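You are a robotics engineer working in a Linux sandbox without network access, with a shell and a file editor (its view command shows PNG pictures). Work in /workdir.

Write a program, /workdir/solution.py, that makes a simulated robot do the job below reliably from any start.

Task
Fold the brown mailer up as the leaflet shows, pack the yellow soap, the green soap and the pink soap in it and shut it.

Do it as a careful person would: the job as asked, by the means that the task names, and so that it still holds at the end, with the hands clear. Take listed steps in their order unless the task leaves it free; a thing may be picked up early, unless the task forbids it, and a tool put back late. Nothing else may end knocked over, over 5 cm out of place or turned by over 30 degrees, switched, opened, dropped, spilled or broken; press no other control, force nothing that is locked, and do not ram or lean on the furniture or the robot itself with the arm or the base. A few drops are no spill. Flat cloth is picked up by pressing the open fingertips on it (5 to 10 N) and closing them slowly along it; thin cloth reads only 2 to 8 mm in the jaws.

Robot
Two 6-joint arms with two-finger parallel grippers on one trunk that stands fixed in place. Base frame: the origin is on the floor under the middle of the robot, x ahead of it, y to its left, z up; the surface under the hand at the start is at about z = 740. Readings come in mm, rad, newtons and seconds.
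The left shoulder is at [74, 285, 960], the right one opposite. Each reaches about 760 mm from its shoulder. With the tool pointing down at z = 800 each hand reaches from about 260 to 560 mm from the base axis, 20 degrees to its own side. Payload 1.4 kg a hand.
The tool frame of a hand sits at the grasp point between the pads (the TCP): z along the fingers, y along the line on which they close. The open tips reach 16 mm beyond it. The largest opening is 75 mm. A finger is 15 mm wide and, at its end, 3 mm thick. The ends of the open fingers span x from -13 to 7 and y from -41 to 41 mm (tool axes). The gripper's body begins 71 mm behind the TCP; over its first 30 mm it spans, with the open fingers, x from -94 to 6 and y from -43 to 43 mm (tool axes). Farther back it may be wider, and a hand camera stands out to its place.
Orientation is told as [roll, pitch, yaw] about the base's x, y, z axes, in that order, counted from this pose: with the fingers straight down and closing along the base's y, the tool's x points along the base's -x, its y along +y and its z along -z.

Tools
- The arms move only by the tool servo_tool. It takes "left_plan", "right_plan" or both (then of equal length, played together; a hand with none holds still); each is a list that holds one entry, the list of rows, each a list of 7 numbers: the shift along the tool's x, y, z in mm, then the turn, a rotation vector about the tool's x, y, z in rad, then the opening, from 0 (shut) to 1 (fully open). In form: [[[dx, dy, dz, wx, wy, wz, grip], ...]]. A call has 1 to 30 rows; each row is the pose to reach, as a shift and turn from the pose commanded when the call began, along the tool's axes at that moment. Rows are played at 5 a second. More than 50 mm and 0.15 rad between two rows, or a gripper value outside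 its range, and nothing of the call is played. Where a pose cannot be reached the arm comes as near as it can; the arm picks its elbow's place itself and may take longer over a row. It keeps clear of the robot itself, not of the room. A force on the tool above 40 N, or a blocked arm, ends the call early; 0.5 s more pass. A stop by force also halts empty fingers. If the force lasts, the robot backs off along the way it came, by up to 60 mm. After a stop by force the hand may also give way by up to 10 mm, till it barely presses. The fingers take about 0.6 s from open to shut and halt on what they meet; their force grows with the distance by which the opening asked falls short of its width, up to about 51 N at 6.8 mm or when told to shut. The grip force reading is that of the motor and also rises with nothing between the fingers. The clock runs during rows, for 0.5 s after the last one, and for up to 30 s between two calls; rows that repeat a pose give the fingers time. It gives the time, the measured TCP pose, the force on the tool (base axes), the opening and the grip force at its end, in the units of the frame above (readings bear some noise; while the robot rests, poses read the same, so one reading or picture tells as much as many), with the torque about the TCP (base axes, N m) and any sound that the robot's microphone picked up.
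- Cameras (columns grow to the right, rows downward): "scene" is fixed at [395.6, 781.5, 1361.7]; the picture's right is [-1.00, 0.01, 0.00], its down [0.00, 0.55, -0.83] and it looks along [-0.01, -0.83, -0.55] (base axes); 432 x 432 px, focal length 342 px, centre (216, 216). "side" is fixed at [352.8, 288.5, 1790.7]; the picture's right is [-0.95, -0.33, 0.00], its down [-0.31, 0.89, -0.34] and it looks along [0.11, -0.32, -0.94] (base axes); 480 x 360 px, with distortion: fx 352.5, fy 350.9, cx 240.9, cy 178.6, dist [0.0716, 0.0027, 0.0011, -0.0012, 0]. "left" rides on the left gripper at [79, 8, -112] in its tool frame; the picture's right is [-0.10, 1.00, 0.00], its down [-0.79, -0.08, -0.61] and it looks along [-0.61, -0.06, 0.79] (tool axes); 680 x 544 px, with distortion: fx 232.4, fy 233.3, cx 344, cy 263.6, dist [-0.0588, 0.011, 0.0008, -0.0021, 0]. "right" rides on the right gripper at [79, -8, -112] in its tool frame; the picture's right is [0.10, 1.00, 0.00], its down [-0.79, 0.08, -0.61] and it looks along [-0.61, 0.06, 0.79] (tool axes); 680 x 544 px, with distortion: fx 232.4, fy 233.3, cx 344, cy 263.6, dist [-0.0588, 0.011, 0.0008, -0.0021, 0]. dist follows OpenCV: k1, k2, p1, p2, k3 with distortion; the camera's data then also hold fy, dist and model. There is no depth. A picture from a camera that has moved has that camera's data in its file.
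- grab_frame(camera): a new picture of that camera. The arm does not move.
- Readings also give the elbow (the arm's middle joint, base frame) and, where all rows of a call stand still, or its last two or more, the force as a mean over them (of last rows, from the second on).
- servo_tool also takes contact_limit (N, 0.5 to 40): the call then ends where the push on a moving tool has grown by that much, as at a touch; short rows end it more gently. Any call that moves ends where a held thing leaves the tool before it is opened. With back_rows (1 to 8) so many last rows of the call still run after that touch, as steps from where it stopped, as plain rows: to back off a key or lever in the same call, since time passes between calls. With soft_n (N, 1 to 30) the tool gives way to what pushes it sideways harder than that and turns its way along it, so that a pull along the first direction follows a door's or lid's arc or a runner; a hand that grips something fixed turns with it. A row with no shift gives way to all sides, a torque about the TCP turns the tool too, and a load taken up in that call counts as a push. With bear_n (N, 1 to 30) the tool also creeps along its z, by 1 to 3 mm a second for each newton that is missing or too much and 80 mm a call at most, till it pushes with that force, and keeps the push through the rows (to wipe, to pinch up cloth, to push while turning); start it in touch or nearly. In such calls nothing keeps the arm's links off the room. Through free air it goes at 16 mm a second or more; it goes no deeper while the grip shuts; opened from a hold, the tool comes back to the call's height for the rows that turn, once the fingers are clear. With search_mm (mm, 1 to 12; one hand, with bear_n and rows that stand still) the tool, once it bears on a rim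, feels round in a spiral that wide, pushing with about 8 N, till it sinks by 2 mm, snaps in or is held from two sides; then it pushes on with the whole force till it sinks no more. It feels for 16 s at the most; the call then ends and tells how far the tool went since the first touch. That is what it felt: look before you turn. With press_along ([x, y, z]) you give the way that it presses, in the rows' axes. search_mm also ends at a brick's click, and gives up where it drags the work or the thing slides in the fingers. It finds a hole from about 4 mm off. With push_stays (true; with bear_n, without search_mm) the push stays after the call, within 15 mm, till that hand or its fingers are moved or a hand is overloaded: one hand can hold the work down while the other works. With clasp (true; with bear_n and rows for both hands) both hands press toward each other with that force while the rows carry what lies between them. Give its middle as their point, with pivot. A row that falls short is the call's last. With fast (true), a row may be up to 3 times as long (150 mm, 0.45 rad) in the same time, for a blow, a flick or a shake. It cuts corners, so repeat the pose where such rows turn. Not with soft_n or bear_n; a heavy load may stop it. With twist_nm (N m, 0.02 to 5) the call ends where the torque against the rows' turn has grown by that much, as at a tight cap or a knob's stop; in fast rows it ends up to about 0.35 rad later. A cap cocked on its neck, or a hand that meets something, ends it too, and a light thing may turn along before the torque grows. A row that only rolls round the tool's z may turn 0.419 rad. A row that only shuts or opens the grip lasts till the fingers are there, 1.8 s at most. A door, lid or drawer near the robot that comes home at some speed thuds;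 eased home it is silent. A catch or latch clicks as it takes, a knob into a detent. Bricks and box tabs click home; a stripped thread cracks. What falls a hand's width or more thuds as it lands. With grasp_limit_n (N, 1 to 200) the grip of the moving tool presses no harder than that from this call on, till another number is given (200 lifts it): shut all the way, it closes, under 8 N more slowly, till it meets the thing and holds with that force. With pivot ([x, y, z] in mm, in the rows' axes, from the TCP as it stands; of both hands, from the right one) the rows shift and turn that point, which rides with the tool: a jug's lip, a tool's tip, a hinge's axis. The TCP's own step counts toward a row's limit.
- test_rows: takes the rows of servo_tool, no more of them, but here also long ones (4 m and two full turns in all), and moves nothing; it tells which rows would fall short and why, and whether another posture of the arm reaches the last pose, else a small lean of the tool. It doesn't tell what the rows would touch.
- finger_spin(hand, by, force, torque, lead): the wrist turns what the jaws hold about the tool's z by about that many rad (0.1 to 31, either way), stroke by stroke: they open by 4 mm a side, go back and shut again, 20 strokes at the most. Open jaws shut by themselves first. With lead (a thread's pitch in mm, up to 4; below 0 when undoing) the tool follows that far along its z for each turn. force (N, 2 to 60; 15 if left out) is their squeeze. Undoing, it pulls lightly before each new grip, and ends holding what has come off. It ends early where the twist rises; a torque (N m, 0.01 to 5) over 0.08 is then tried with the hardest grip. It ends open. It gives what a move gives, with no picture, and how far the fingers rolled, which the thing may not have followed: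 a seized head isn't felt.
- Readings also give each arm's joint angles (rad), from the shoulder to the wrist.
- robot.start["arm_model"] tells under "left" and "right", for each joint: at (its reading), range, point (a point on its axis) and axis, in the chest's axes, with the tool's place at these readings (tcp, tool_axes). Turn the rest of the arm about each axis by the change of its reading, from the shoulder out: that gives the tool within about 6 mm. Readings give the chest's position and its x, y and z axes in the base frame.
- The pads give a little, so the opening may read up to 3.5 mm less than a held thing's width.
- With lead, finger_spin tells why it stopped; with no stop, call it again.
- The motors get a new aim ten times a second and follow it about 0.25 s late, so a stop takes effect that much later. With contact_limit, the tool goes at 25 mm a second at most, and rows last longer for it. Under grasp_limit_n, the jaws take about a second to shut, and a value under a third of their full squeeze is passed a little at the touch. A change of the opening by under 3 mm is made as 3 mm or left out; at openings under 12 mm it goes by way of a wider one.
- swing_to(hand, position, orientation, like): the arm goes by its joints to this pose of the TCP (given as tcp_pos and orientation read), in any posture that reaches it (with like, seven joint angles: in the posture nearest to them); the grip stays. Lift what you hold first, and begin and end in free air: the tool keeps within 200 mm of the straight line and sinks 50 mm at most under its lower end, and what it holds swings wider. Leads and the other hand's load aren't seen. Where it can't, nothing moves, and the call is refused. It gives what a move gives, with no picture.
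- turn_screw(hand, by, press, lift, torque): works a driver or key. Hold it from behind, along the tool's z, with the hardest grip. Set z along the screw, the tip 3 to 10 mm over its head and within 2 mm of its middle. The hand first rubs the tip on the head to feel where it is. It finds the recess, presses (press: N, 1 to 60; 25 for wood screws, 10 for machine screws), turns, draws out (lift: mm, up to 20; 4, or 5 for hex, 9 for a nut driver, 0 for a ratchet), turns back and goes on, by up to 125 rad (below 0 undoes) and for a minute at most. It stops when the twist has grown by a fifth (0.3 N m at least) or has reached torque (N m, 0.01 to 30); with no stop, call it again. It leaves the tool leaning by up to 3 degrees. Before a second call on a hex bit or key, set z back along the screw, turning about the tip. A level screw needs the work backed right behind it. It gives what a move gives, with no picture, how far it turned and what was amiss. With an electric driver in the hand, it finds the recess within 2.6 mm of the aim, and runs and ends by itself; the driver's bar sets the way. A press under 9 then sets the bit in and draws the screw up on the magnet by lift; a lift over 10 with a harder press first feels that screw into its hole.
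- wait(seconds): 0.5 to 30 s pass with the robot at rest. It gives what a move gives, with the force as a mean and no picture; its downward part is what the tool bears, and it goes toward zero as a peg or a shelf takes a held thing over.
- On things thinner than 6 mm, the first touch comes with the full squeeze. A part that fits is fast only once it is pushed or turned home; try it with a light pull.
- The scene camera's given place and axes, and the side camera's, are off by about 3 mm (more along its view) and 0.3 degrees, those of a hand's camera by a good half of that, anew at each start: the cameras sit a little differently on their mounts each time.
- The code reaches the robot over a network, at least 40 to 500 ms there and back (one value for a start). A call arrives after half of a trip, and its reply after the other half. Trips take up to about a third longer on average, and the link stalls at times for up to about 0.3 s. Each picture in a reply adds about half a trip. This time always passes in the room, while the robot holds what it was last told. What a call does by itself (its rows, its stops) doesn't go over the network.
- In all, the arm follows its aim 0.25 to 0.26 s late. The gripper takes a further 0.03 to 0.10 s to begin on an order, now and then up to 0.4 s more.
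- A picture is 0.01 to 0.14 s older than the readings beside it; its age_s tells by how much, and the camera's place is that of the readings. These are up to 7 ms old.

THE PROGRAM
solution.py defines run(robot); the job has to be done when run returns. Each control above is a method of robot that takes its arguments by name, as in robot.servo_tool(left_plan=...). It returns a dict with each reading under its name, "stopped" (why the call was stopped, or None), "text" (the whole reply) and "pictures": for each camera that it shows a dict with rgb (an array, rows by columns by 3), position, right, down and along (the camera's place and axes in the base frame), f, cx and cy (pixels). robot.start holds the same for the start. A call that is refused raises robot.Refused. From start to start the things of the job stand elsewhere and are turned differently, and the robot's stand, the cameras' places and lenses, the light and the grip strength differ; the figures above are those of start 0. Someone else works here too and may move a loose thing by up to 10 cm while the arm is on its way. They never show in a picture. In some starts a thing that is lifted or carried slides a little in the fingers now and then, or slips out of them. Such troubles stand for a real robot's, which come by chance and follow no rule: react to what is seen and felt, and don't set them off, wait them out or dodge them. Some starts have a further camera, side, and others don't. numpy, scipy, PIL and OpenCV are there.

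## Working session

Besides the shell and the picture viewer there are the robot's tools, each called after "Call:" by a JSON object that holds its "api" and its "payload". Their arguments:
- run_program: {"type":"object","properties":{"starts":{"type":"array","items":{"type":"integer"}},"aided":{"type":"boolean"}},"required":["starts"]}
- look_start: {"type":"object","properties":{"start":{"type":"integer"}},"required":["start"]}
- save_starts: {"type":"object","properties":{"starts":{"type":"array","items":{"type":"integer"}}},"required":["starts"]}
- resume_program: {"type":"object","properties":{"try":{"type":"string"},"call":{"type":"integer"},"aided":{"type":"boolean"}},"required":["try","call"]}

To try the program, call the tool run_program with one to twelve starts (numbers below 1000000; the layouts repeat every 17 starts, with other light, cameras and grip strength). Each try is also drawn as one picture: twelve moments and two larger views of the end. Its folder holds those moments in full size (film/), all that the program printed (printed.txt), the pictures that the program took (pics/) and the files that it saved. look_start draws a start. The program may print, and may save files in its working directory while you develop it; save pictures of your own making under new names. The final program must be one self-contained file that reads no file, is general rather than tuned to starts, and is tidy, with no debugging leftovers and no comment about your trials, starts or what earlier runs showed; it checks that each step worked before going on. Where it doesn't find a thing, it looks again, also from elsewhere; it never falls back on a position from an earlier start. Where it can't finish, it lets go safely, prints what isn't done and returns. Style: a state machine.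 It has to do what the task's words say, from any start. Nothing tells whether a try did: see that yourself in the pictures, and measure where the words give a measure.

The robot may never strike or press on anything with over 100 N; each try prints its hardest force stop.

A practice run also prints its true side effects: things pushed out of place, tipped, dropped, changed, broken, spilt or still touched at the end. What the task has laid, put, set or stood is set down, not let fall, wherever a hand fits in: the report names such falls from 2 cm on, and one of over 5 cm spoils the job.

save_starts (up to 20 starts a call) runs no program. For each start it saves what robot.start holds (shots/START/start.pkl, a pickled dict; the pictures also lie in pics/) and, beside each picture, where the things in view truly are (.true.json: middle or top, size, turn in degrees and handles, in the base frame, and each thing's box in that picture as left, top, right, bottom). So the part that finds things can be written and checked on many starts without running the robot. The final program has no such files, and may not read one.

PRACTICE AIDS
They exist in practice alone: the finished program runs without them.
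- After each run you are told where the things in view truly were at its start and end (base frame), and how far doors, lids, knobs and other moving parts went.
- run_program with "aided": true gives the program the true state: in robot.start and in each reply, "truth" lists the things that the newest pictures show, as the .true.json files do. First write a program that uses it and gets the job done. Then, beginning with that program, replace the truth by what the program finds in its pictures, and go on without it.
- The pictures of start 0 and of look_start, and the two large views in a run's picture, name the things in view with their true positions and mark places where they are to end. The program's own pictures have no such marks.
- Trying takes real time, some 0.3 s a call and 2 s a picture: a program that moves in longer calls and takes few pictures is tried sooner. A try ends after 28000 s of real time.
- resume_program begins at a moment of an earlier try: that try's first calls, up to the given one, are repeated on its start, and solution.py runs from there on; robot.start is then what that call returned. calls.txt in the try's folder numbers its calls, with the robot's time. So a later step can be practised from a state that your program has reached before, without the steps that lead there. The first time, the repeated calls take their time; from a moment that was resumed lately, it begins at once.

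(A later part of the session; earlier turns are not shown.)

```bash
cd /workdir/dev; cat ops.py
```

```text
from job import *
c,n=lambda a:np.cos(rad(a)),lambda a:np.sin(rad(a))
def pin(s,sd,x,y,w,tilt=30,lift=True,f=20):
    T=s.pinpose(x,y,tilt)
    s.mv(sd,(s.unpin(sd,22) if lift else [])+[up(T,12)],grip=w); s.look(sd,'near',True,free=True)
    s.mv(sd,[up(T,0),between(up(T,-f/2),s.push(sd,T,vec(0,0,-f)),.5)],step=9); s.look(sd,'pinned')
def drag(s,goal,first=False):
    s.note('drag')
    turn=logr(goal[:3,:3]@s.M[:3,:3].T)[2]
    u=rotv(-EZ*0)@EX
    P=lambda z,f=0: (lambda sd: s.push(sd,tipose([110,20,z],lean(180,8),FWD),vec(0,0,-f)))
    if first:
        s.both(P(110),grip=75); s.looks('first',True,free=True)
    s.both(P(18),grip=0); s.looks('low',free=True)
    s.both(lambda sd:[P(1.5)(sd),P(-1,4)(sd)],step=8)
    M0=s.M.copy(); G={}
    for sd in (1,-1):
        G[HAND[sd]]=[]
        for t in (.25,.5,.75,1):
            s.M=between(M0,goal,t); G[HAND[sd]].append(s.W(HAND[sd],side(sd,P(-1,4)(sd))))
        G[HAND[sd]]+=[s.W(HAND[sd],side(sd,P(z)(sd))) for z in (-1,0.5,2,3.5,5,7,30)]
    s.M=goal if s.dry else M0
    s.both_w(G,step=12,turn=.06); s.looks('dragged',True,free=True)

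def tips(s,y,tip,pts):
    """pts: x, z, tilt, force x, force z"""
    return lambda sd:[s.push(sd,tipose([x,y,z],lean(180,t),FWD,tip),vec(F[0],0,F[1]) if F else np.zeros(3),tip) for x,z,t,*F in pts]

def pry(s,sd,y,x0,L,rise=30):
    tip=pad(30); X=x0+L; k=dict(hands=(sd,))
    s.both(tips(s,y,tip,[(X+7,70,10),(X+7,16,10)]),grip=30,**k); s.look(sd,'pry',tip=tip,free=True)
    s.both(tips(s,y,tip,[(X+6,3,10),(X+6,-1,10,0,-3),(X,-1,10,-5,-3)]+[(x0+np.sqrt(L*L-z*z),z-2,10,-5,0) for z in np.arange(4,rise+1,4)]+[(X+8,rise,10),(X+8,14,20)]),step=7,**k)
    s.look(sd,'pried',tip=tip,free=True)
def ear(s,sd,e,over=163):
    y=e*76; name=('bear' if e>0 else 'fear')+('R' if sd>0 else 'L'); s.note(name); tip=pad(30); k=dict(hands=(sd,))
    pry(s,sd,y,95,48.2,36); s.expect(**{name:20})
    A=lambda a: (95+48*c(a)-9*n(20),48*n(a)-9*c(20),20,-2*n(a)-1,1)
    E=lambda a,l,f: (95+l*c(a)+1.5*n(a),l*n(a)-1.5*c(a),np.interp(a,[90,150],[20,10]),-f*n(a),f*c(a))
    s.both(tips(s,y,tip,[(148,2,20)]+[A(a) for a in np.arange(13,71,8)]),step=10,**k); s.look(sd,'69',tip=tip)
    s.both(tips(s,y,tip,[E(78,37,2),E(88,36,2.5),E(100,36,2.5),E(115,36,3),E(130,36,3),E(145,36,4),E(over,36,4)]),step=12,**k); s.look(sd,'over',tip=tip)
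    s.stay(5); s.both(tips(s,y,tip,[(62,30,10),(75,70,10)]),**k); s.expect(**{name:95}); s.look(sd,'off',tip=tip,free=True)
def pin2(s,sd,x,y,tilt=10,f=16,z=70,F=(0,0)):
    T=tipose([x,y,1.5],lean(180,tilt),FWD)
    s.mv(sd,[up(T,z)],grip=0); s.mv(sd,up(T,12)); s.look(sd,'near',True,free=True)
    s.mv(sd,[up(T,0),s.push(sd,up(T,-1),vec(*F,-f))],step=6); s.look(sd,'pinned')
def away(s,sd,z=70,x=60):
    T=s.real(sd); s.mv(sd,[up(T,10),up(T,z),up(T,z,x)])
def ears(s,e):
    pin2(s,-1,55,e*76); ear(s,1,e,152)
    pin2(s,1,55,e*76); away(s,-1,70,20)
    ear(s,-1,e,152); away(s,1,65,10)
def G(e,a,tilt,l,r,back=0,dz=0,x=95):
    p=apply(hinge((0,e*51.5,0),e*EX,rad(a)),(x,e*(51.5+r),l))
    return up(tipose(p-back*lean(90,tilt),lean(90,tilt),FWD),dz)
def carry(s,poses,Ms,**k):
    M0=s.M; W={'left':[],'right':[]}
    for T,M in zip(poses,Ms):
        s.M=M
        for sd in (1,-1): W[HAND[sd]].append(s.W(HAND[sd],side(sd,T)))
    if not s.dry: s.M=M0
    s.both_w(W,**k)
def backwall(s,xc=405):
    s.note('backwall'); g1=lambda a,**k: G(1,a,a-5,14,22,**k); g2=lambda a,**k: G(1,a,a-50,28,16,**k)
    s.both(g1(0,back=50),grip=36); s.looks('above',free=True)
    s.both(g1(0),step=15); s.both(g1(0),grip=0); s.looks('gripped')
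    s.both([g1(a,dz=-1) for a in np.linspace(5,50,10)],step=10,turn=.09); s.expect(back=50); s.looks('50'); s.pic('scene')
    for sd in (1,-1):
        s.mv(sd,g1(50),grip=24); s.mv(sd,[G(1,50,25,24,18),g2(50)]); s.look(sd,'regrip',free=True); s.mv(sd,g2(50),grip=0)
    goal=pose(rotv(EZ*rad(-90)),(xc,0,741.5))
    carry(s,[g2(50,dz=4),g2(50,dz=4),g2(50)],[s.M,goal,goal],step=15); s.looks('carried')
    s.both([g2(a,dz=-1) for a in np.linspace(55,97,8)],step=10,turn=.09); s.expect(back=95); s.looks('97'); s.pic('scene'); s.stay(4)
    s.both([g2(a) for a in (85,72,58)]); s.expect(back=58); s.both(g2(58),grip=30); s.both(g2(58,back=45)); s.looks('free',free=True); s.pic('scene')
def flap(s,sd,front,along,pts,u=0,w=30,inner=False,pin=None):
    """pts: distance out, z, tilt, force out, force z; for the pad of the outer finger"""
    o,x=(-EY,EX) if front else (EX,-EY)
    tip=vec(1.5+min(u,10)*.4,(w/2 if front else -w/2)*(-1 if inner else 1),17.5); out=[]
    for d,z,t,*F in pts:
        z0=-EZ*c(t)-o*n(t); p=o*d+np.abs(x)*along
        T=tipose(p+z*EZ,z0*c(u)-x*n(u),x,tip)
        aim=o if pin is None else (p-pin)/((p-pin)@o)
        out.append(s.push(sd,T,aim*F[0]+EZ*F[1],tip) if F else T)
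    s.tip=tip
    return out
def pin3(s,sd,T,f=22,z=80):
    s.mv(sd,[up(T,z)],grip=0); s.mv(sd,up(T,12)); s.look(sd,'near',True,free=True)
    s.mv(sd,[up(T,0),s.push(sd,up(T,-1),vec(0,0,-f))],step=6); s.look(sd,'pinned')
def frontwall(s,sd=1):
    s.note('frontwall'); pin=vec(-30,20,0)
    s.mv(sd,tipose([150,-120,100],x=OUT))
    pin3(s,-sd,tipose([32,20,1.5],(-n(24),n(3),-c(24)),(-c(121),-n(121),0)),28)
    X,u=28,0
    go=lambda pts,pin=None,**k: s.mv(sd,flap(s,sd,True,X,pts,u,pin=pin),**k); L=64; x0=51.5
    go([(122,70,10),(122,16,10)],grip=30); s.look(sd,'pry',True,tip=s.tip,free=True)
    say=lambda k: s.dry or log(k,apply(s.here(sd),s.tip),apply(s.real(sd),s.tip),s.M[:3,:3].T@s.force(HAND[sd]))
    go([(120,3,10),(120,-4,10)],step=7,hold=2); say('down')
    go([(108,-3,10),(96,-1,10),(95,1,10)],step=6,hold=1); say('in')
    go([(95,z,10) for z in (2.5,4,6)]); say('lift')
    go([(x0+np.sqrt(L*L-(z-8)**2)-20,z,10) for z in np.arange(9,30,4)],step=11); say('more')
    go([(x0+np.sqrt(L*L-(z-8)**2)-20,z,10) for z in np.arange(33,50,4)],step=11); s.look(sd,'up',tip=s.tip)
    go([(124,52,10),(124,14,20)])
    s.expect(front=15); s.look(sd,'pried',tip=s.tip,free=True)
    if not s.dry and s.ang[IDX['front']]<.1: raise SystemExit
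    X,u=48,20
    A=lambda a: (x0+L*c(a)-9*n(20),L*n(a)-9*c(20),20,-4*n(a)-1,1)
    E=lambda a,l,f: (x0+l*c(a)+1.5*n(a),l*n(a)-1.5*c(a),np.interp(a,[90,150],[20,10]),-f*n(a),f*c(a))
    go([(121,14,20),(120,2,20)]+[A(a) for a in np.arange(10,71,8)],step=10); s.expect(front=70); s.look(sd,'66',tip=s.tip)
    go([E(78,53,4),E(88,52,4.5),E(100,52,5),E(115,52,5.5)],step=12); s.look(sd,'115',tip=s.tip)
    go([E(130,52,6),E(143,52,7),E(152,52,7)],step=12); s.expect(front=152); s.look(sd,'over',tip=s.tip)
    s.stay(5); go([E(135,52,3),E(115,52,2),E(95,52,0),(66,55,20),(70,90,10)],step=20); s.expect(front=91); s.look(sd,'off',tip=s.tip,free=True)
def earpose(a,z=44,l=36):
    d=vec(c(a),n(a),0)
    return tipose(vec(95,-51.5,z)+l*d,(0,0,-1),-d)
def frontear(s,sd,over=152):
    name='fear'+('R' if sd>0 else 'L'); s.note(name)
    s.mv(sd,[up(earpose(20),45)],grip=50); s.look(sd,'above',free=True)
    s.mv(sd,earpose(20),step=15); s.mv(sd,earpose(20),grip=0); s.expect(**{name:20}); s.look(sd,'gripped')
    s.mv(sd,[earpose(a) for a in np.linspace(30,over,13)],turn=.12); s.expect(**{name:over}); s.look(sd,'over'); s.stay(5)
    s.mv(sd,[earpose(a) for a in np.linspace(over,91,6)]); s.expect(**{name:91}); s.mv(sd,earpose(91),grip=24); s.mv(sd,up(earpose(91),45)); s.look(sd,'off',free=True)
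def pinch(s,sd,front,along,d,w,t,f,z=1.5):
    """Inner fingertip at distance d out, opening w, tilt t (+: tips lean inward), pressing f."""
    return flap(s,sd,front,along,[(d,z,t,0,-f)],w=w,inner=True)[0]
def pinchpry(s,sd,front,along,x0,L,to,name,f=25,sq=9,hold=0,t0=4,w0=74,z0=70):
    d=x0+L+3.5-w0; w=L+x0-d
    P=lambda *a,**k: pinch(s,sd,front,along,*a,**k)
    s.mv(sd,[P(d,w0,t0,0,z0),P(d,w0,t0,0,14)],grip=w0,grasp_limit_n=200); s.look(sd,'near',True,tip=s.tip,free=True)
    s.mv(sd,[P(d,w0,t0,0,2),P(d,w0,t0,f,0)],step=7)
    s.mv(sd,P(d+1,w,t0,f,0),grip=0,grasp_limit_n=sq); log('  w',s.width(HAND[sd]))
    s.mv(sd,[P(d+1,w,t0-a,f,0) for a in np.linspace(0,to,6)[1:]],turn=.149); s.expect(**{name:to}); s.look(sd,'turned',tip=s.tip)
    if hold: s.stay(hold)
    s.mv(sd,P(d+1,w,t0-to,f/2,0),grip=75,grasp_limit_n=200); s.expect(**{name:to*.45}); s.mv(sd,[P(d+1,w,t0-to,0,20),P(d,74,0,0,60)]); s.look(sd,'off',tip=s.tip,free=True)
def wallgrip(s,sd,a,X=76,u=15,f=10):
    P=lambda a,back=0: tipose(vec(X,-51.5-(36+back)*c(a),(36+back)*n(a))+back*vec(n(u),0,0),c(u)*vec(0,c(a),-n(a))-n(u)*EX,OUT)
    s.mv(sd,[P(90,75),P(a,42)],grip=40); s.look(sd,'above',True,free=True)
    s.mv(sd,P(a),step=15); s.mv(sd,P(a),grip=0); s.mv(sd,s.push(sd,P(91),vec(0,0,-f))); s.expect(front=91); s.look(sd,'held')
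def letgo(s,sd,w=30,d=50):
    T=s.real(sd); s.mv(sd,T,grip=w); s.mv(sd,T@pose(None,(0,0,-d)))
def pushear(s,sd,over=156):
    name='fear'+('R' if sd>0 else 'L'); s.note(name)
    def P(a,f=0,z=38,l=33):
        d,m=vec(c(a),n(a),0),vec(-n(a),c(a),0)
        corner=vec(-5.5,np.interp(a,[60,110],[14,-5.3]),0)
        return s.push(sd,tipose(vec(95,-51.5,z)+l*d-1.5*m-corner,x=FWD),m*f)
    s.mv(sd,[P(-40,z=95),P(-40,z=72)],grip=0); s.look(sd,'above',True,free=True)
    s.mv(sd,[P(-40)]+[P(a,np.interp(a,[-20,150],[0,5])) for a in np.arange(-20,91,15)],step=14); s.expect(**{name:85}); s.look(sd,'85')
    s.mv(sd,[P(a,np.interp(a,[-20,150],[0,5])) for a in np.linspace(100,over,5)],step=14); s.expect(**{name:over}); s.look(sd,'over'); s.stay(5)
    s.mv(sd,[P(125,2),P(95),P(75),P(75,z=85)],step=20); s.expect(**{name:91}); s.look(sd,'off',free=True)
def holdback(s,sd,a0):
    s.note('holdback'); g=lambda a,**k: G(1,a,a-42,17,36,**k)
    s.mv(sd,[G(1,a0,15,17,36,back=60),G(1,a0,6,17,36,back=36)],grip=34); s.look(sd,'above',True,free=True)
    s.mv(sd,g(a0),step=15); s.mv(sd,g(a0),grip=0); s.look(sd,'gripped')
    s.mv(sd,[g(a,dz=-1) for a in np.linspace(a0+5,94,8)],turn=.1); s.expect(back=91); s.look(sd,'held')
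def rod(p,t,v=28,Y=-8,w=0):
    """Tip of the inner finger at p=(X,z); tips lean inward by t and backward by v."""
    Rm=rotv(EY*rad(t))@rotv(EX*rad(v))
    return tipose([p[0],Y,p[1]],Rm@-EZ,Rm@-EY,vec(1.5,w/2,17))
def chain(h1,h2,h3,l):
    a,b,d=h1,h1+h2,h1+h2+h3
    return vec(98.3+63*c(a)+6.8*c(b)+l*c(d)+2.5*n(d),63*n(a)+6.8*n(b)+l*n(d)-2.5*c(d))
def roll(s,sd):
    k='R' if sd>0 else 'L'; s.note('roll'+k); ex=lambda *h: s.expect(**dict(zip(('outer'+k,'top'+k,'inner'+k),h)))
    if sd>0: setback(s,-sd,82)
    s.mv(sd,[rod((250,90),40,10),rod((250,45),40,10)],grip=0); s.look(sd,'beside',True,free=True)
    hold=s.here(-sd); M=s.M; s.mv(-sd,hinge((98.3,0,-1.5),EY,rad(14))@hold,turn=.08); s.pic(HAND[sd]); s.M=M
    s.mv(sd,[rod((245,22),40,10),rod((205,18),40,10)],step=20); ex(14,5,5)
    s.pic(HAND[sd]); s.M=M; s.mv(-sd,s.push(-sd,hold,vec(0,0,-8)),turn=.08); s.look(-sd,'down'); s.look(sd,'under')
    go=lambda rows,**k: s.both([rod(p,t,v,w=w) for p,t,v,w in rows],grip=[r[3] for r in rows],hands=(sd,),step=14,**k)
    go([(chain(h,h*.2,h*.2,40),t,v,w) for h,t,v,w in ((20,40,15,0),(32,35,22,0),(45,30,28,30),(60,25,28,60))]); ex(60,10,10); s.look(sd,'60',free=True)
    go([(chain(*h,42),25,28,66) for h in ((73,14,16),(82,18,30))],contact_limit=14); ex(80,18,30); s.look(sd,'80')
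    go([(chain(*h,40),t,28,w) for *h,t,w in ((88,22,45,27,64),(90,25,62,27,60))],contact_limit=14); ex(85,25,70); s.look(sd,'flat',free=True)
    if sd>0: setback(s,-sd,91)
    go([((56,53),16,28,52),((58,40),8,28,46)],contact_limit=18); ex(90,35,95); s.look(sd,'half')
    go([((62,26),3,28,40),((70,18),0,28,32)],contact_limit=18); ex(90,50,105); s.look(sd,'down')
    go([((80,14),0,28,22),((87,13),0,28,14)],contact_limit=18); ex(90,70,105); s.look(sd,'nearly')
    s.mv(sd,rod((90,15),0,w=10),grip=0,hold=3,grasp_limit_n=8); ex(90,90,90); s.look(sd,'squeezed'); click(s,sd)
def click(s,sd):
    T=s.here(sd); s.mv(sd,[T,up(T,-10)],step=4,grip=0,grasp_limit_n=8,hold=1); s.look(sd,'clicked')
    s.mv(sd,up(T,-3),grasp_limit_n=200,hold=2); s.look(sd,'holds')
def setback(s,sd,a):
    s.mv(sd,hinge((0,51.5,0),EX,rad(a)-s.ang[IDX['back']])@s.here(sd),turn=.06); s.expect(back=a); s.look(sd,'back')
def lidf(phi,back=90): return hinge((0,51.5,0),EX,rad(back-90))@pose(rotv(EX*rad(phi)),(0,51.5,63.3))
def tuckgrip(phi,tau,k,x=45,l=22,back=0):
    z=-vec(n(k),0,c(k))
    return lidf(phi)@pose(rotv(EX*rad(tau)),(0,0,99.3))@tipose(vec(x,0,l)-back*z,z,(c(k),0,-n(k)))
def corner(phi,w,l=32,m=35,r=58,out=15,rel=0,off=0):
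    """Both fingertips round a wing's hinge: pose and opening."""
    a=vec(86.5+l*c(w)+1.5*n(w),-l*n(w)+1.5*c(w)+off,r); b=vec(86.5-m,1.5+off,r)
    y=unit(b-a); z=vec(-n(out),-n(rel),-c(out)); z=unit(z-(z@y)*y*0); x=unit(np.cross(y,z))
    T=tipose((a+b)/2,z,x,vec(6.5,0,16))
    return lidf(phi)@T,np.linalg.norm((b-a)-((b-a)@z)*z)
def lidgrip(phi,k=62,x=72,r=52,back=0):
    z=-vec(n(k),0,c(k))
    return lidf(phi)@tipose(vec(x,0,r)-back*z,z,(c(k),0,-n(k)))
def ridge(p,w,k=30,t=0,x=10,phi=0,F=None):
    """Front fingertip at p=(forward, up) from the lid's hinge, the other one w behind it."""
    Rm=rotv(EX*rad(t))@rotv(EY*rad(k))
    return lidf(phi)@tipose(vec(x,-p[0],p[1]),Rm@-EZ,Rm@EX,vec(5,w/2,17))
def tuckfold(s,sd=1,phi=38):
    s.note('tuckfold')
    s.mv(-sd,[lidgrip(0,back=90),lidgrip(0,back=62)],grip=36); s.look(-sd,'beside',True,free=True)
    s.mv(-sd,lidgrip(0),step=20); s.mv(-sd,lidgrip(0),grip=0)
    s.mv(-sd,[up(lidgrip(a),-2) for a in np.linspace(0,phi,6)]); s.expect(lid=phi); s.look(-sd,'lid held')
    R=lambda p,w,t: ridge(p,w,k=20,t=t,phi=phi)
    s.mv(sd,[up(R((-25,146),60,-phi),30,60),R((-25,146),60,-phi)],grip=60); s.look(sd,'above',True,free=True)
    def P(a,t,f,l=46,w=66):
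        return s.push(sd,R((l*n(a)-2*c(a),99.3+l*c(a)+2*n(a)),w,t),f*vec(0,-c(a+phi),-n(a+phi)))
    s.mv(sd,[P(a,-phi,2+a/20) for a in (-10,5,20,35,50,65)],grip=66,step=14); s.expect(tuck=65); s.look(sd,'65')
    s.mv(sd,[P(a,t,7) for a,t in ((80,-33),(95,-27),(110,-20))],step=14); s.expect(tuck=110); s.look(sd,'110')
    s.both([R((w-4,r),w,t) for w,r,t in ((52,74,-12),(40,66,-5))],grip=[52,40],hands=(sd,),step=14); s.expect(tuck=130); s.look(sd,'straddle')
    s.both([R((w-1.5,62),w,0) for w in (30,20,12)],grip=[30,20,12],hands=(sd,)); s.expect(tuck=165); s.look(sd,'pinched'); s.stay(4)
    s.both([R((35,66),45,-5),R((55,85),70,-15),R((55,130),70,-25)],grip=[45,70,70],hands=(sd,)); s.expect(tuck=97); s.look(sd,'off',free=True); s.pic('scene')
    s.mv(sd,tipose([150,20,200],lean(180,25),FWD))
    s.mv(-sd,[up(lidgrip(a),-1) for a in np.linspace(phi,-12,7)]); s.expect(lid=-12); s.look(-sd,'back')
    s.mv(-sd,lidgrip(0)); s.expect(lid=0); letgo(s,-sd,30,85); s.look(-sd,'off',free=True)
def soapgrip(t=27,off=-8,lean_=0,z=0):
    """In the soap's frame (x across, y along and away, origin under its middle)."""
    Rm=rotv(EY*rad(lean_))@rotv(EX*rad(t))
    return tipose([0,off-5,2+z],Rm@-EZ,Rm@-EY,vec(6.5,0,16.5))
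def soap(s,sd,name,x,ln):
    s.note(name); h=HAND[sd]
    t=dict(centre={'y':(337,270),'g':(333,-352),'p':(510,-338)}[name[0]],yaw={'y':-115,'g':-125,'p':-106}[name[0]])
    S=inv(s.M)@pose(rotv(EZ*rad(t['yaw'])),(*t['centre'][:2],740))
    G=lambda z: side(sd,S@soapgrip(z=z))
    s.mv(sd,[up(G(130),0,0,30),G(45)],grip=72,grasp_limit_n=12); s.dry or s.settle(h); s.pic(h)
    s.mv(sd,G(0),step=15); s.mv(sd,G(0),grip=0,hold=2); s.mv(sd,G(100)); s.dry or log('w',s.width(h),s.force(h))
    P=lambda z: pose(None,(x,4,1.5+abs(ln)*.35))@soapgrip(lean_=ln,z=z)
    s.mv(sd,[up(P(100),0,0,-25),up(P(72),0,0,-6)]); s.look(sd,'over',True,free=True)
    s.mv(sd,[P(30),P(-3)],step=15,contact_limit=8); s.look(sd,'down'); s.mv(sd,s.here(sd),grip=50); s.mv(sd,[P(30),up(P(70),0,0,-8),up(P(110),0,0,-25)]); s.look(sd,'up',free=True)
    s.mv(sd,rod((190,130),15,10),grasp_limit_n=200)
    s.dry or log({k:(apply(inv(s.M),v['centre']),v['yaw'],v['tilt']) for k,v in s.truth.items() if 'soap' in k})
def holdside(s,sd,Y=-8):
    s.mv(sd,[rod((78,110),0,28,Y=-35,w=34),rod((78,76),0,28,Y=-22,w=34)],grip=34); s.look(sd,'above',True,free=True)
    s.mv(sd,rod((78,36),0,28,Y=Y,w=34),step=20); s.mv(sd,rod((78,34),0,28,Y=Y,w=34),grip=0); s.look(sd,'holds')
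def tuckturn(s,sd=1,k=50):
    s.note('tuckturn')
    s.mv(sd,[tuckgrip(0,10,k,back=110),tuckgrip(0,0,k,back=62)],grip=40); s.look(sd,'beside',True,free=True)
    s.mv(sd,tuckgrip(0,0,k),step=20); s.mv(sd,tuckgrip(0,0,k),grip=0); s.look(sd,'gripped')
    s.mv(sd,[tuckgrip(-a*.27,a,k) for a in np.linspace(0,115,12)[1:]],step=25); s.expect(lid=-31,tuck=115); s.look(sd,'turned'); s.stay(4)
    s.mv(sd,[tuckgrip(p,a,k) for p,a in ((-22,95),(-12,75),(-5,66))]); s.expect(lid=-5,tuck=66); letgo(s,sd,30,70); s.look(sd,'off',free=True); s.pic('scene')
def shove(s,sd,goal):
    T=s.here(sd); M=s.M; G=[]
    for a,z in ((0,2),(1,2),(1,-2)): s.M=between(M,goal,a); G.append(s.W(HAND[sd],side(sd,up(T,z))))
    if not s.dry: s.M=M
    s.go(HAND[sd],G,step=20,turn=.08); s.look(sd,'moved')
def wings(s,phi0,to=52):
    s.note('wings')
    def go(rows,**k):
        C=[corner(p,w,**q) for p,w,q in rows]
        return s.both([T for T,o in C],grip=[o for T,o in C],**k)
    go([(phi0,0,dict(r=150,off=-20,rel=-20,m=5)),(phi0,0,dict(r=125,off=14,rel=-15,m=20)),(phi0,0,dict(r=105,off=18,rel=-8))]); s.looks('behind',True,free=True)
    go([(phi0,0,dict(off=16))],step=20); s.looks('low',free=True)
    M=s.M
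    go([(phi0,w,{}) for w in (0,20,40,60,80,100,108)],step=12); s.expect(wing=100); s.looks('folded'); s.pic('scene'); s.M=M
    go([(p,108,{}) for p in np.linspace(phi0,30,5)[1:]],step=12); s.expect(lid=30); s.looks('30'); s.M=M
    go([(p,100,dict(rel=(p-30)*.5)) for p in np.linspace(30,to,4)[1:]],step=12); s.expect(lid=to,wing=90); s.looks('down'); s.pic('scene')
    go([(to,75,dict(rel=10,off=4)),(to,75,dict(rel=10,off=25,r=90))],step=20); s.expect(lid=35);  s.both(tipose([150,0,170],lean(180,15),FWD)); s.looks('off',free=True); s.pic('scene')
def roof(phi,tau,t,l=33,k=15,x=0,wmax=72):
    """Front fingertip on the tuck, the other one on the lid: pose and opening."""
    A=apply(lidf(phi)@pose(rotv(EX*rad(tau)),(0,0,99.3)),(x,1.5,l)); u=vec(0,c(t),n(t)); N=vec(0,c(phi),n(phi))
    w=(1.5-(A-vec(0,51.5,63.3))@N)/(u@N)
    w=wmax if (A+w*u-vec(0,51.5,63.3))@vec(0,-n(phi),c(phi))>99.3 else min(w,wmax)
    Rm=rotv(EX*rad(t))@rotv(EY*rad(k))
    return tipose(A,Rm@-EZ,Rm@EX,vec(5,w/2,17)),w
def lidpress(phi,r,t,w,k=15,x=0,dz=0):
    Rm=rotv(EX*rad(t))@rotv(EY*rad(k))
    return up(tipose(apply(lidf(phi),(x,1.5,r)),Rm@-EZ,Rm@EX,vec(5,-w/2,17)),dz),w
def shut(s,sd,phi,tau):
    s.note('shut'); go=lambda C,**k: s.both([T for T,o in C],grip=[o for T,o in C],hands=(sd,),**k)
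    T,o=roof(phi,tau,15,l=42,wmax=50); go([(up(T,40,60,-20),50),(up(T,22),50)]); s.look(sd,'above',True,free=True); M=s.M
    go([roof(phi,tau,15,l=42,wmax=50),roof(5,78,15,l=40,wmax=60),roof(15,95,15,l=38)],step=12); s.expect(lid=15,tuck=95); s.look(sd,'15'); s.M=M
    go([roof(25,110,18,l=36),roof(35,120,20,l=34),roof(45,122,20)],step=12); s.expect(lid=45,tuck=122); s.look(sd,'45'); s.pic('scene'); s.M=M
    go([roof(55,120,20),roof(65,114,20,l=30)],step=10,contact_limit=14); s.expect(lid=65,tuck=114); s.look(sd,'65'); s.pic('scene')
    go([lidpress(68,50,18,70),lidpress(75,60,15,65),lidpress(85,70,12,60),lidpress(90,75,10,60,dz=-8)],step=10,contact_limit=20,hold=2); s.expect(lid=90,tuck=90); s.look(sd,'90')
    go([lidpress(90,75,10,60,dz=40),lidpress(90,75,10,60,dz=90)]); s.look(sd,'off',free=True); s.stay(10); s.look(sd,'later'); s.pic('scene')
def winggrip(w,k=55,d=24,r=56,back=0,phi=0):
    z=-vec(n(k),0,c(k))
    return lidf(phi)@pose(rotv(EZ*rad(-w)),(86.5,0,0))@tipose(vec(d,0,r)-back*z,z,(c(k),0,-n(k)))
from see import *
def upright(S):
    """The same soap pose with its long axis pointing away from the robot."""
    return S if S[0,1]>0 else S@pose(rotv(EZ*np.pi))
def pick(s,sd,name,S,t=27):
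    h=HAND[sd]; s.note('pick '+name); S=upright(S)
    G=lambda z,dy=0: s.sagged(h,inv(s.fix[h])@S@up(soapgrip(t,z=z),0,0,dy))
    for z,dy in ((115,15),(42,0)):
        s.go(h,G(z,dy),grip=1,step=45,turn=.14)
        if s.dry: continue
        s.settle(h); v=s.view(h); f=find_soaps(v,[name]); imsave(f'v{s.n:02d}.png',v.cam.rgb); s.n+=1
        if name in f: log('  soap',f[name][0][:3,3],f[name][1],f[name][0][:3,2]*57); S=upright(f[name][0])
        else: log('  not seen')
    s.go(h,G(0),step=15,contact_limit=15); s.go(h,s.cmd[h],grip=0,hold=2,grasp_limit_n=10); log('  w',s.width(h),s.force(h))
    s.go(h,[G(20),G(110)],step=30); log('  w',s.width(h),s.force(h))
def place(s,sd,x,ln):
    h=HAND[sd]
    P=lambda z: pose(None,(x,4,1.5+abs(ln)*.35))@soapgrip(lean_=ln,z=z)
    s.mv(sd,[up(P(100),0,0,-25),up(P(72),0,0,-6)]); s.look(sd,'over',True,free=True)
    s.mv(sd,[P(30),P(-3)],step=15,contact_limit=8); s.look(sd,'down'); s.mv(sd,s.here(sd),grip=50); s.mv(sd,[P(30),up(P(70),0,0,-8),up(P(110),0,0,-25)]); s.look(sd,'up',free=True)
    s.mv(sd,rod((190,130),15,10),grasp_limit_n=200)
    s.dry or log({k:(apply(inv(s.M),v['centre']),v['yaw'],v['tilt']) for k,v in s.truth.items() if 'soap' in k})
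def creases(s,xc=412):
    s.note('creases'); W=lambda w,**k: winggrip(w,48,d=27,r=58,**k)
    s.both([up(W(0,back=85),0,0,-25),W(0,back=52)],grip=40,grasp_limit_n=200); s.looks('beside',True,free=True)
    s.both(W(0),step=18); s.both(W(0),grip=0); s.looks('gripped')
    goal=BM(xc,0); carry(s,[W(0),W(30),up(W(55),-1)],[s.M,goal,goal],step=20); s.expect(wing=55); s.looks('55')
    for sd in (1,-1):
        s.both(lambda q:[up(W(w),-1) for w in (np.linspace(55,120,7) if q==sd else np.linspace(55,35,7))[1:]]); s.expect(**{'wing'+'RL'[sd<0]:120,'wing'+'LR'[sd<0]:35}); s.look(sd,'120'); s.stay(2)
        s.both(lambda q:[up(W(w),-1) for w in (np.linspace(120,62 if sd<0 else 55,6) if q==sd else np.linspace(35,62 if sd<0 else 55,6))[1:]]); s.expect(wing=60)
    letgo(s,1,30,60); s.look(1,'off',free=True)
    K=lambda p,a,**k: tuckgrip(p,a,45,x=50,l=26,**k)
    s.mv(1,[K(0,25,back=110),K(0,0,back=62)],grip=40); s.look(1,'beside',True,free=True)
    s.mv(1,K(0,0),step=20); s.mv(1,K(0,0),grip=0); s.look(1,'gripped')
    turn=lambda rows: s.both(lambda q:[K(p,a) if q>0 else up(W(62,phi=p),-1) for p,a in rows],step=25)
    turn([(-a*.27,a) for a in np.linspace(0,112,11)[1:]]); s.expect(lid=-30,tuck=112); s.look(1,'turned'); s.stay(3)
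    turn([(-20,95),(-10,75),(0,62)]); s.expect(lid=0,tuck=62); letgo(s,1,30,70); letgo(s,-1,30,60); s.looks('off',free=True); s.pic('scene')
def BM(x,y,yaw=-90): return pose(rotv(EZ*rad(yaw)),(x,y,741.5))
def clasp(phi,X,d,r,tau=62,lift=0,l=24,dx=33,g=None):
    """Outer fingertip at (X, d, r) of the lid, inner one on the tuck: pose and opening."""
    a=apply(lidf(phi),(X,-d,r)); b=apply(lidf(phi)@pose(rotv(EX*rad(tau)),(0,0,99.3)),(X-dx,1.5+lift,l))
    y=unit(b-a); g=phi*.75+10 if g is None else g; z=vec(-.6,n(g),-c(g)); z=unit(z-(z@y)*y)
    return tipose((a+b)/2,z,np.cross(y,z),vec(2,0,16.5)),np.linalg.norm(b-a)
def wingsin(s):
    s.note('wingsin'); tau=deg(s.ang[IDX['tuck']]); p0=deg(s.ang[IDX['lid']])
    def go(rows,**k):
        C=[clasp(p,X,d,r,tau+dt,lift,l=17,g=p*.6+5) for p,X,d,r,dt,lift in rows]
        return s.both([T for T,o in C],grip=[o for T,o in C],**k)
    s.both(lambda sd:up(s.here(sd),5,30)); s.travel(clasp(p0,160,26,75,tau,20,17,g=5)[0],66)
    go([(p0,124,26,64,0,12)]); s.looks('beside',True,free=True); M=s.M
    go([(p0,105,30,64,0,10),(p0,88,33,64,0,6)],step=10); s.expect(wing=95); s.looks('in',free=True); s.M=M
    go([(p,87,32,r,dt,lift) for p,r,dt,lift in ((p0+2,62,4,-2),(12,61,10,-3),(25,61,14,-3.5),(42,62,16,-3.5))],step=12); s.expect(lid=42,tuck=75,wing=90); s.looks('42')
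def span(front,rear,k=18,x=12):
    """Fingertips at (forward, up) from the lid's hinge: pose and opening."""
    A,B=(vec(x,51.5-p[0],63.3+p[1]) for p in (front,rear)); y=unit(B-A)
    z=-np.cross(EX,y)*c(k)-EX*n(k)
    return tipose((A+B)/2,z,np.cross(y,z),vec(5,0,16.5)),np.linalg.norm(A-B)
def tuckin(s,sd=1):
    s.note('tuckin')
    def go(rows,**k):
        C=[span(a,b) for a,b in rows]
        return s.both([T for T,o in C],grip=[o for T,o in C],hands=(sd,),**k)
    s.mv(sd,[up(s.here(sd),14,18),up(s.here(sd),45,40)],grip=74); s.travel(span((125,88),(52,96))[0],74,hands=(sd,)); s.look(sd,'above',True,free=True); M=s.M
    phi,tau=deg(s.ang[[IDX['lid'],IDX['tuck']]]); fe=99.3*n(phi)+59*n(phi+tau)+6; h0=(fe-73)/np.tan(rad(phi))+3
    if phi<30: raise SystemExit
    for i,(a,b) in enumerate((((fe,h0-10),(fe-73,h0)),((112,30),(39,38)),((100,22),(28,27)),((93,18),(24,20)),((92,13),(23,14)),((94,10),(24,8)),((112,22),(42,8)),((140,20),(72,-3)))):
        go([(a,b)],step=10,contact_limit=25); s.look(sd,str(np.round(a+b))); s.dry or log('   want',apply(s.here(1),TIP)); s.M=M
        if i==1: s.mv(-sd,[up(s.here(-sd),10,20),up(s.here(-sd),50,110)])
        if not s.dry and s.truth['brown mailer']['tilt']>8: raise SystemExit
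    s.stay(3); go([((140,60),(72,45))]); s.look(sd,'off'); s.stay(10); s.look(sd,'later'); s.pic('scene')
```

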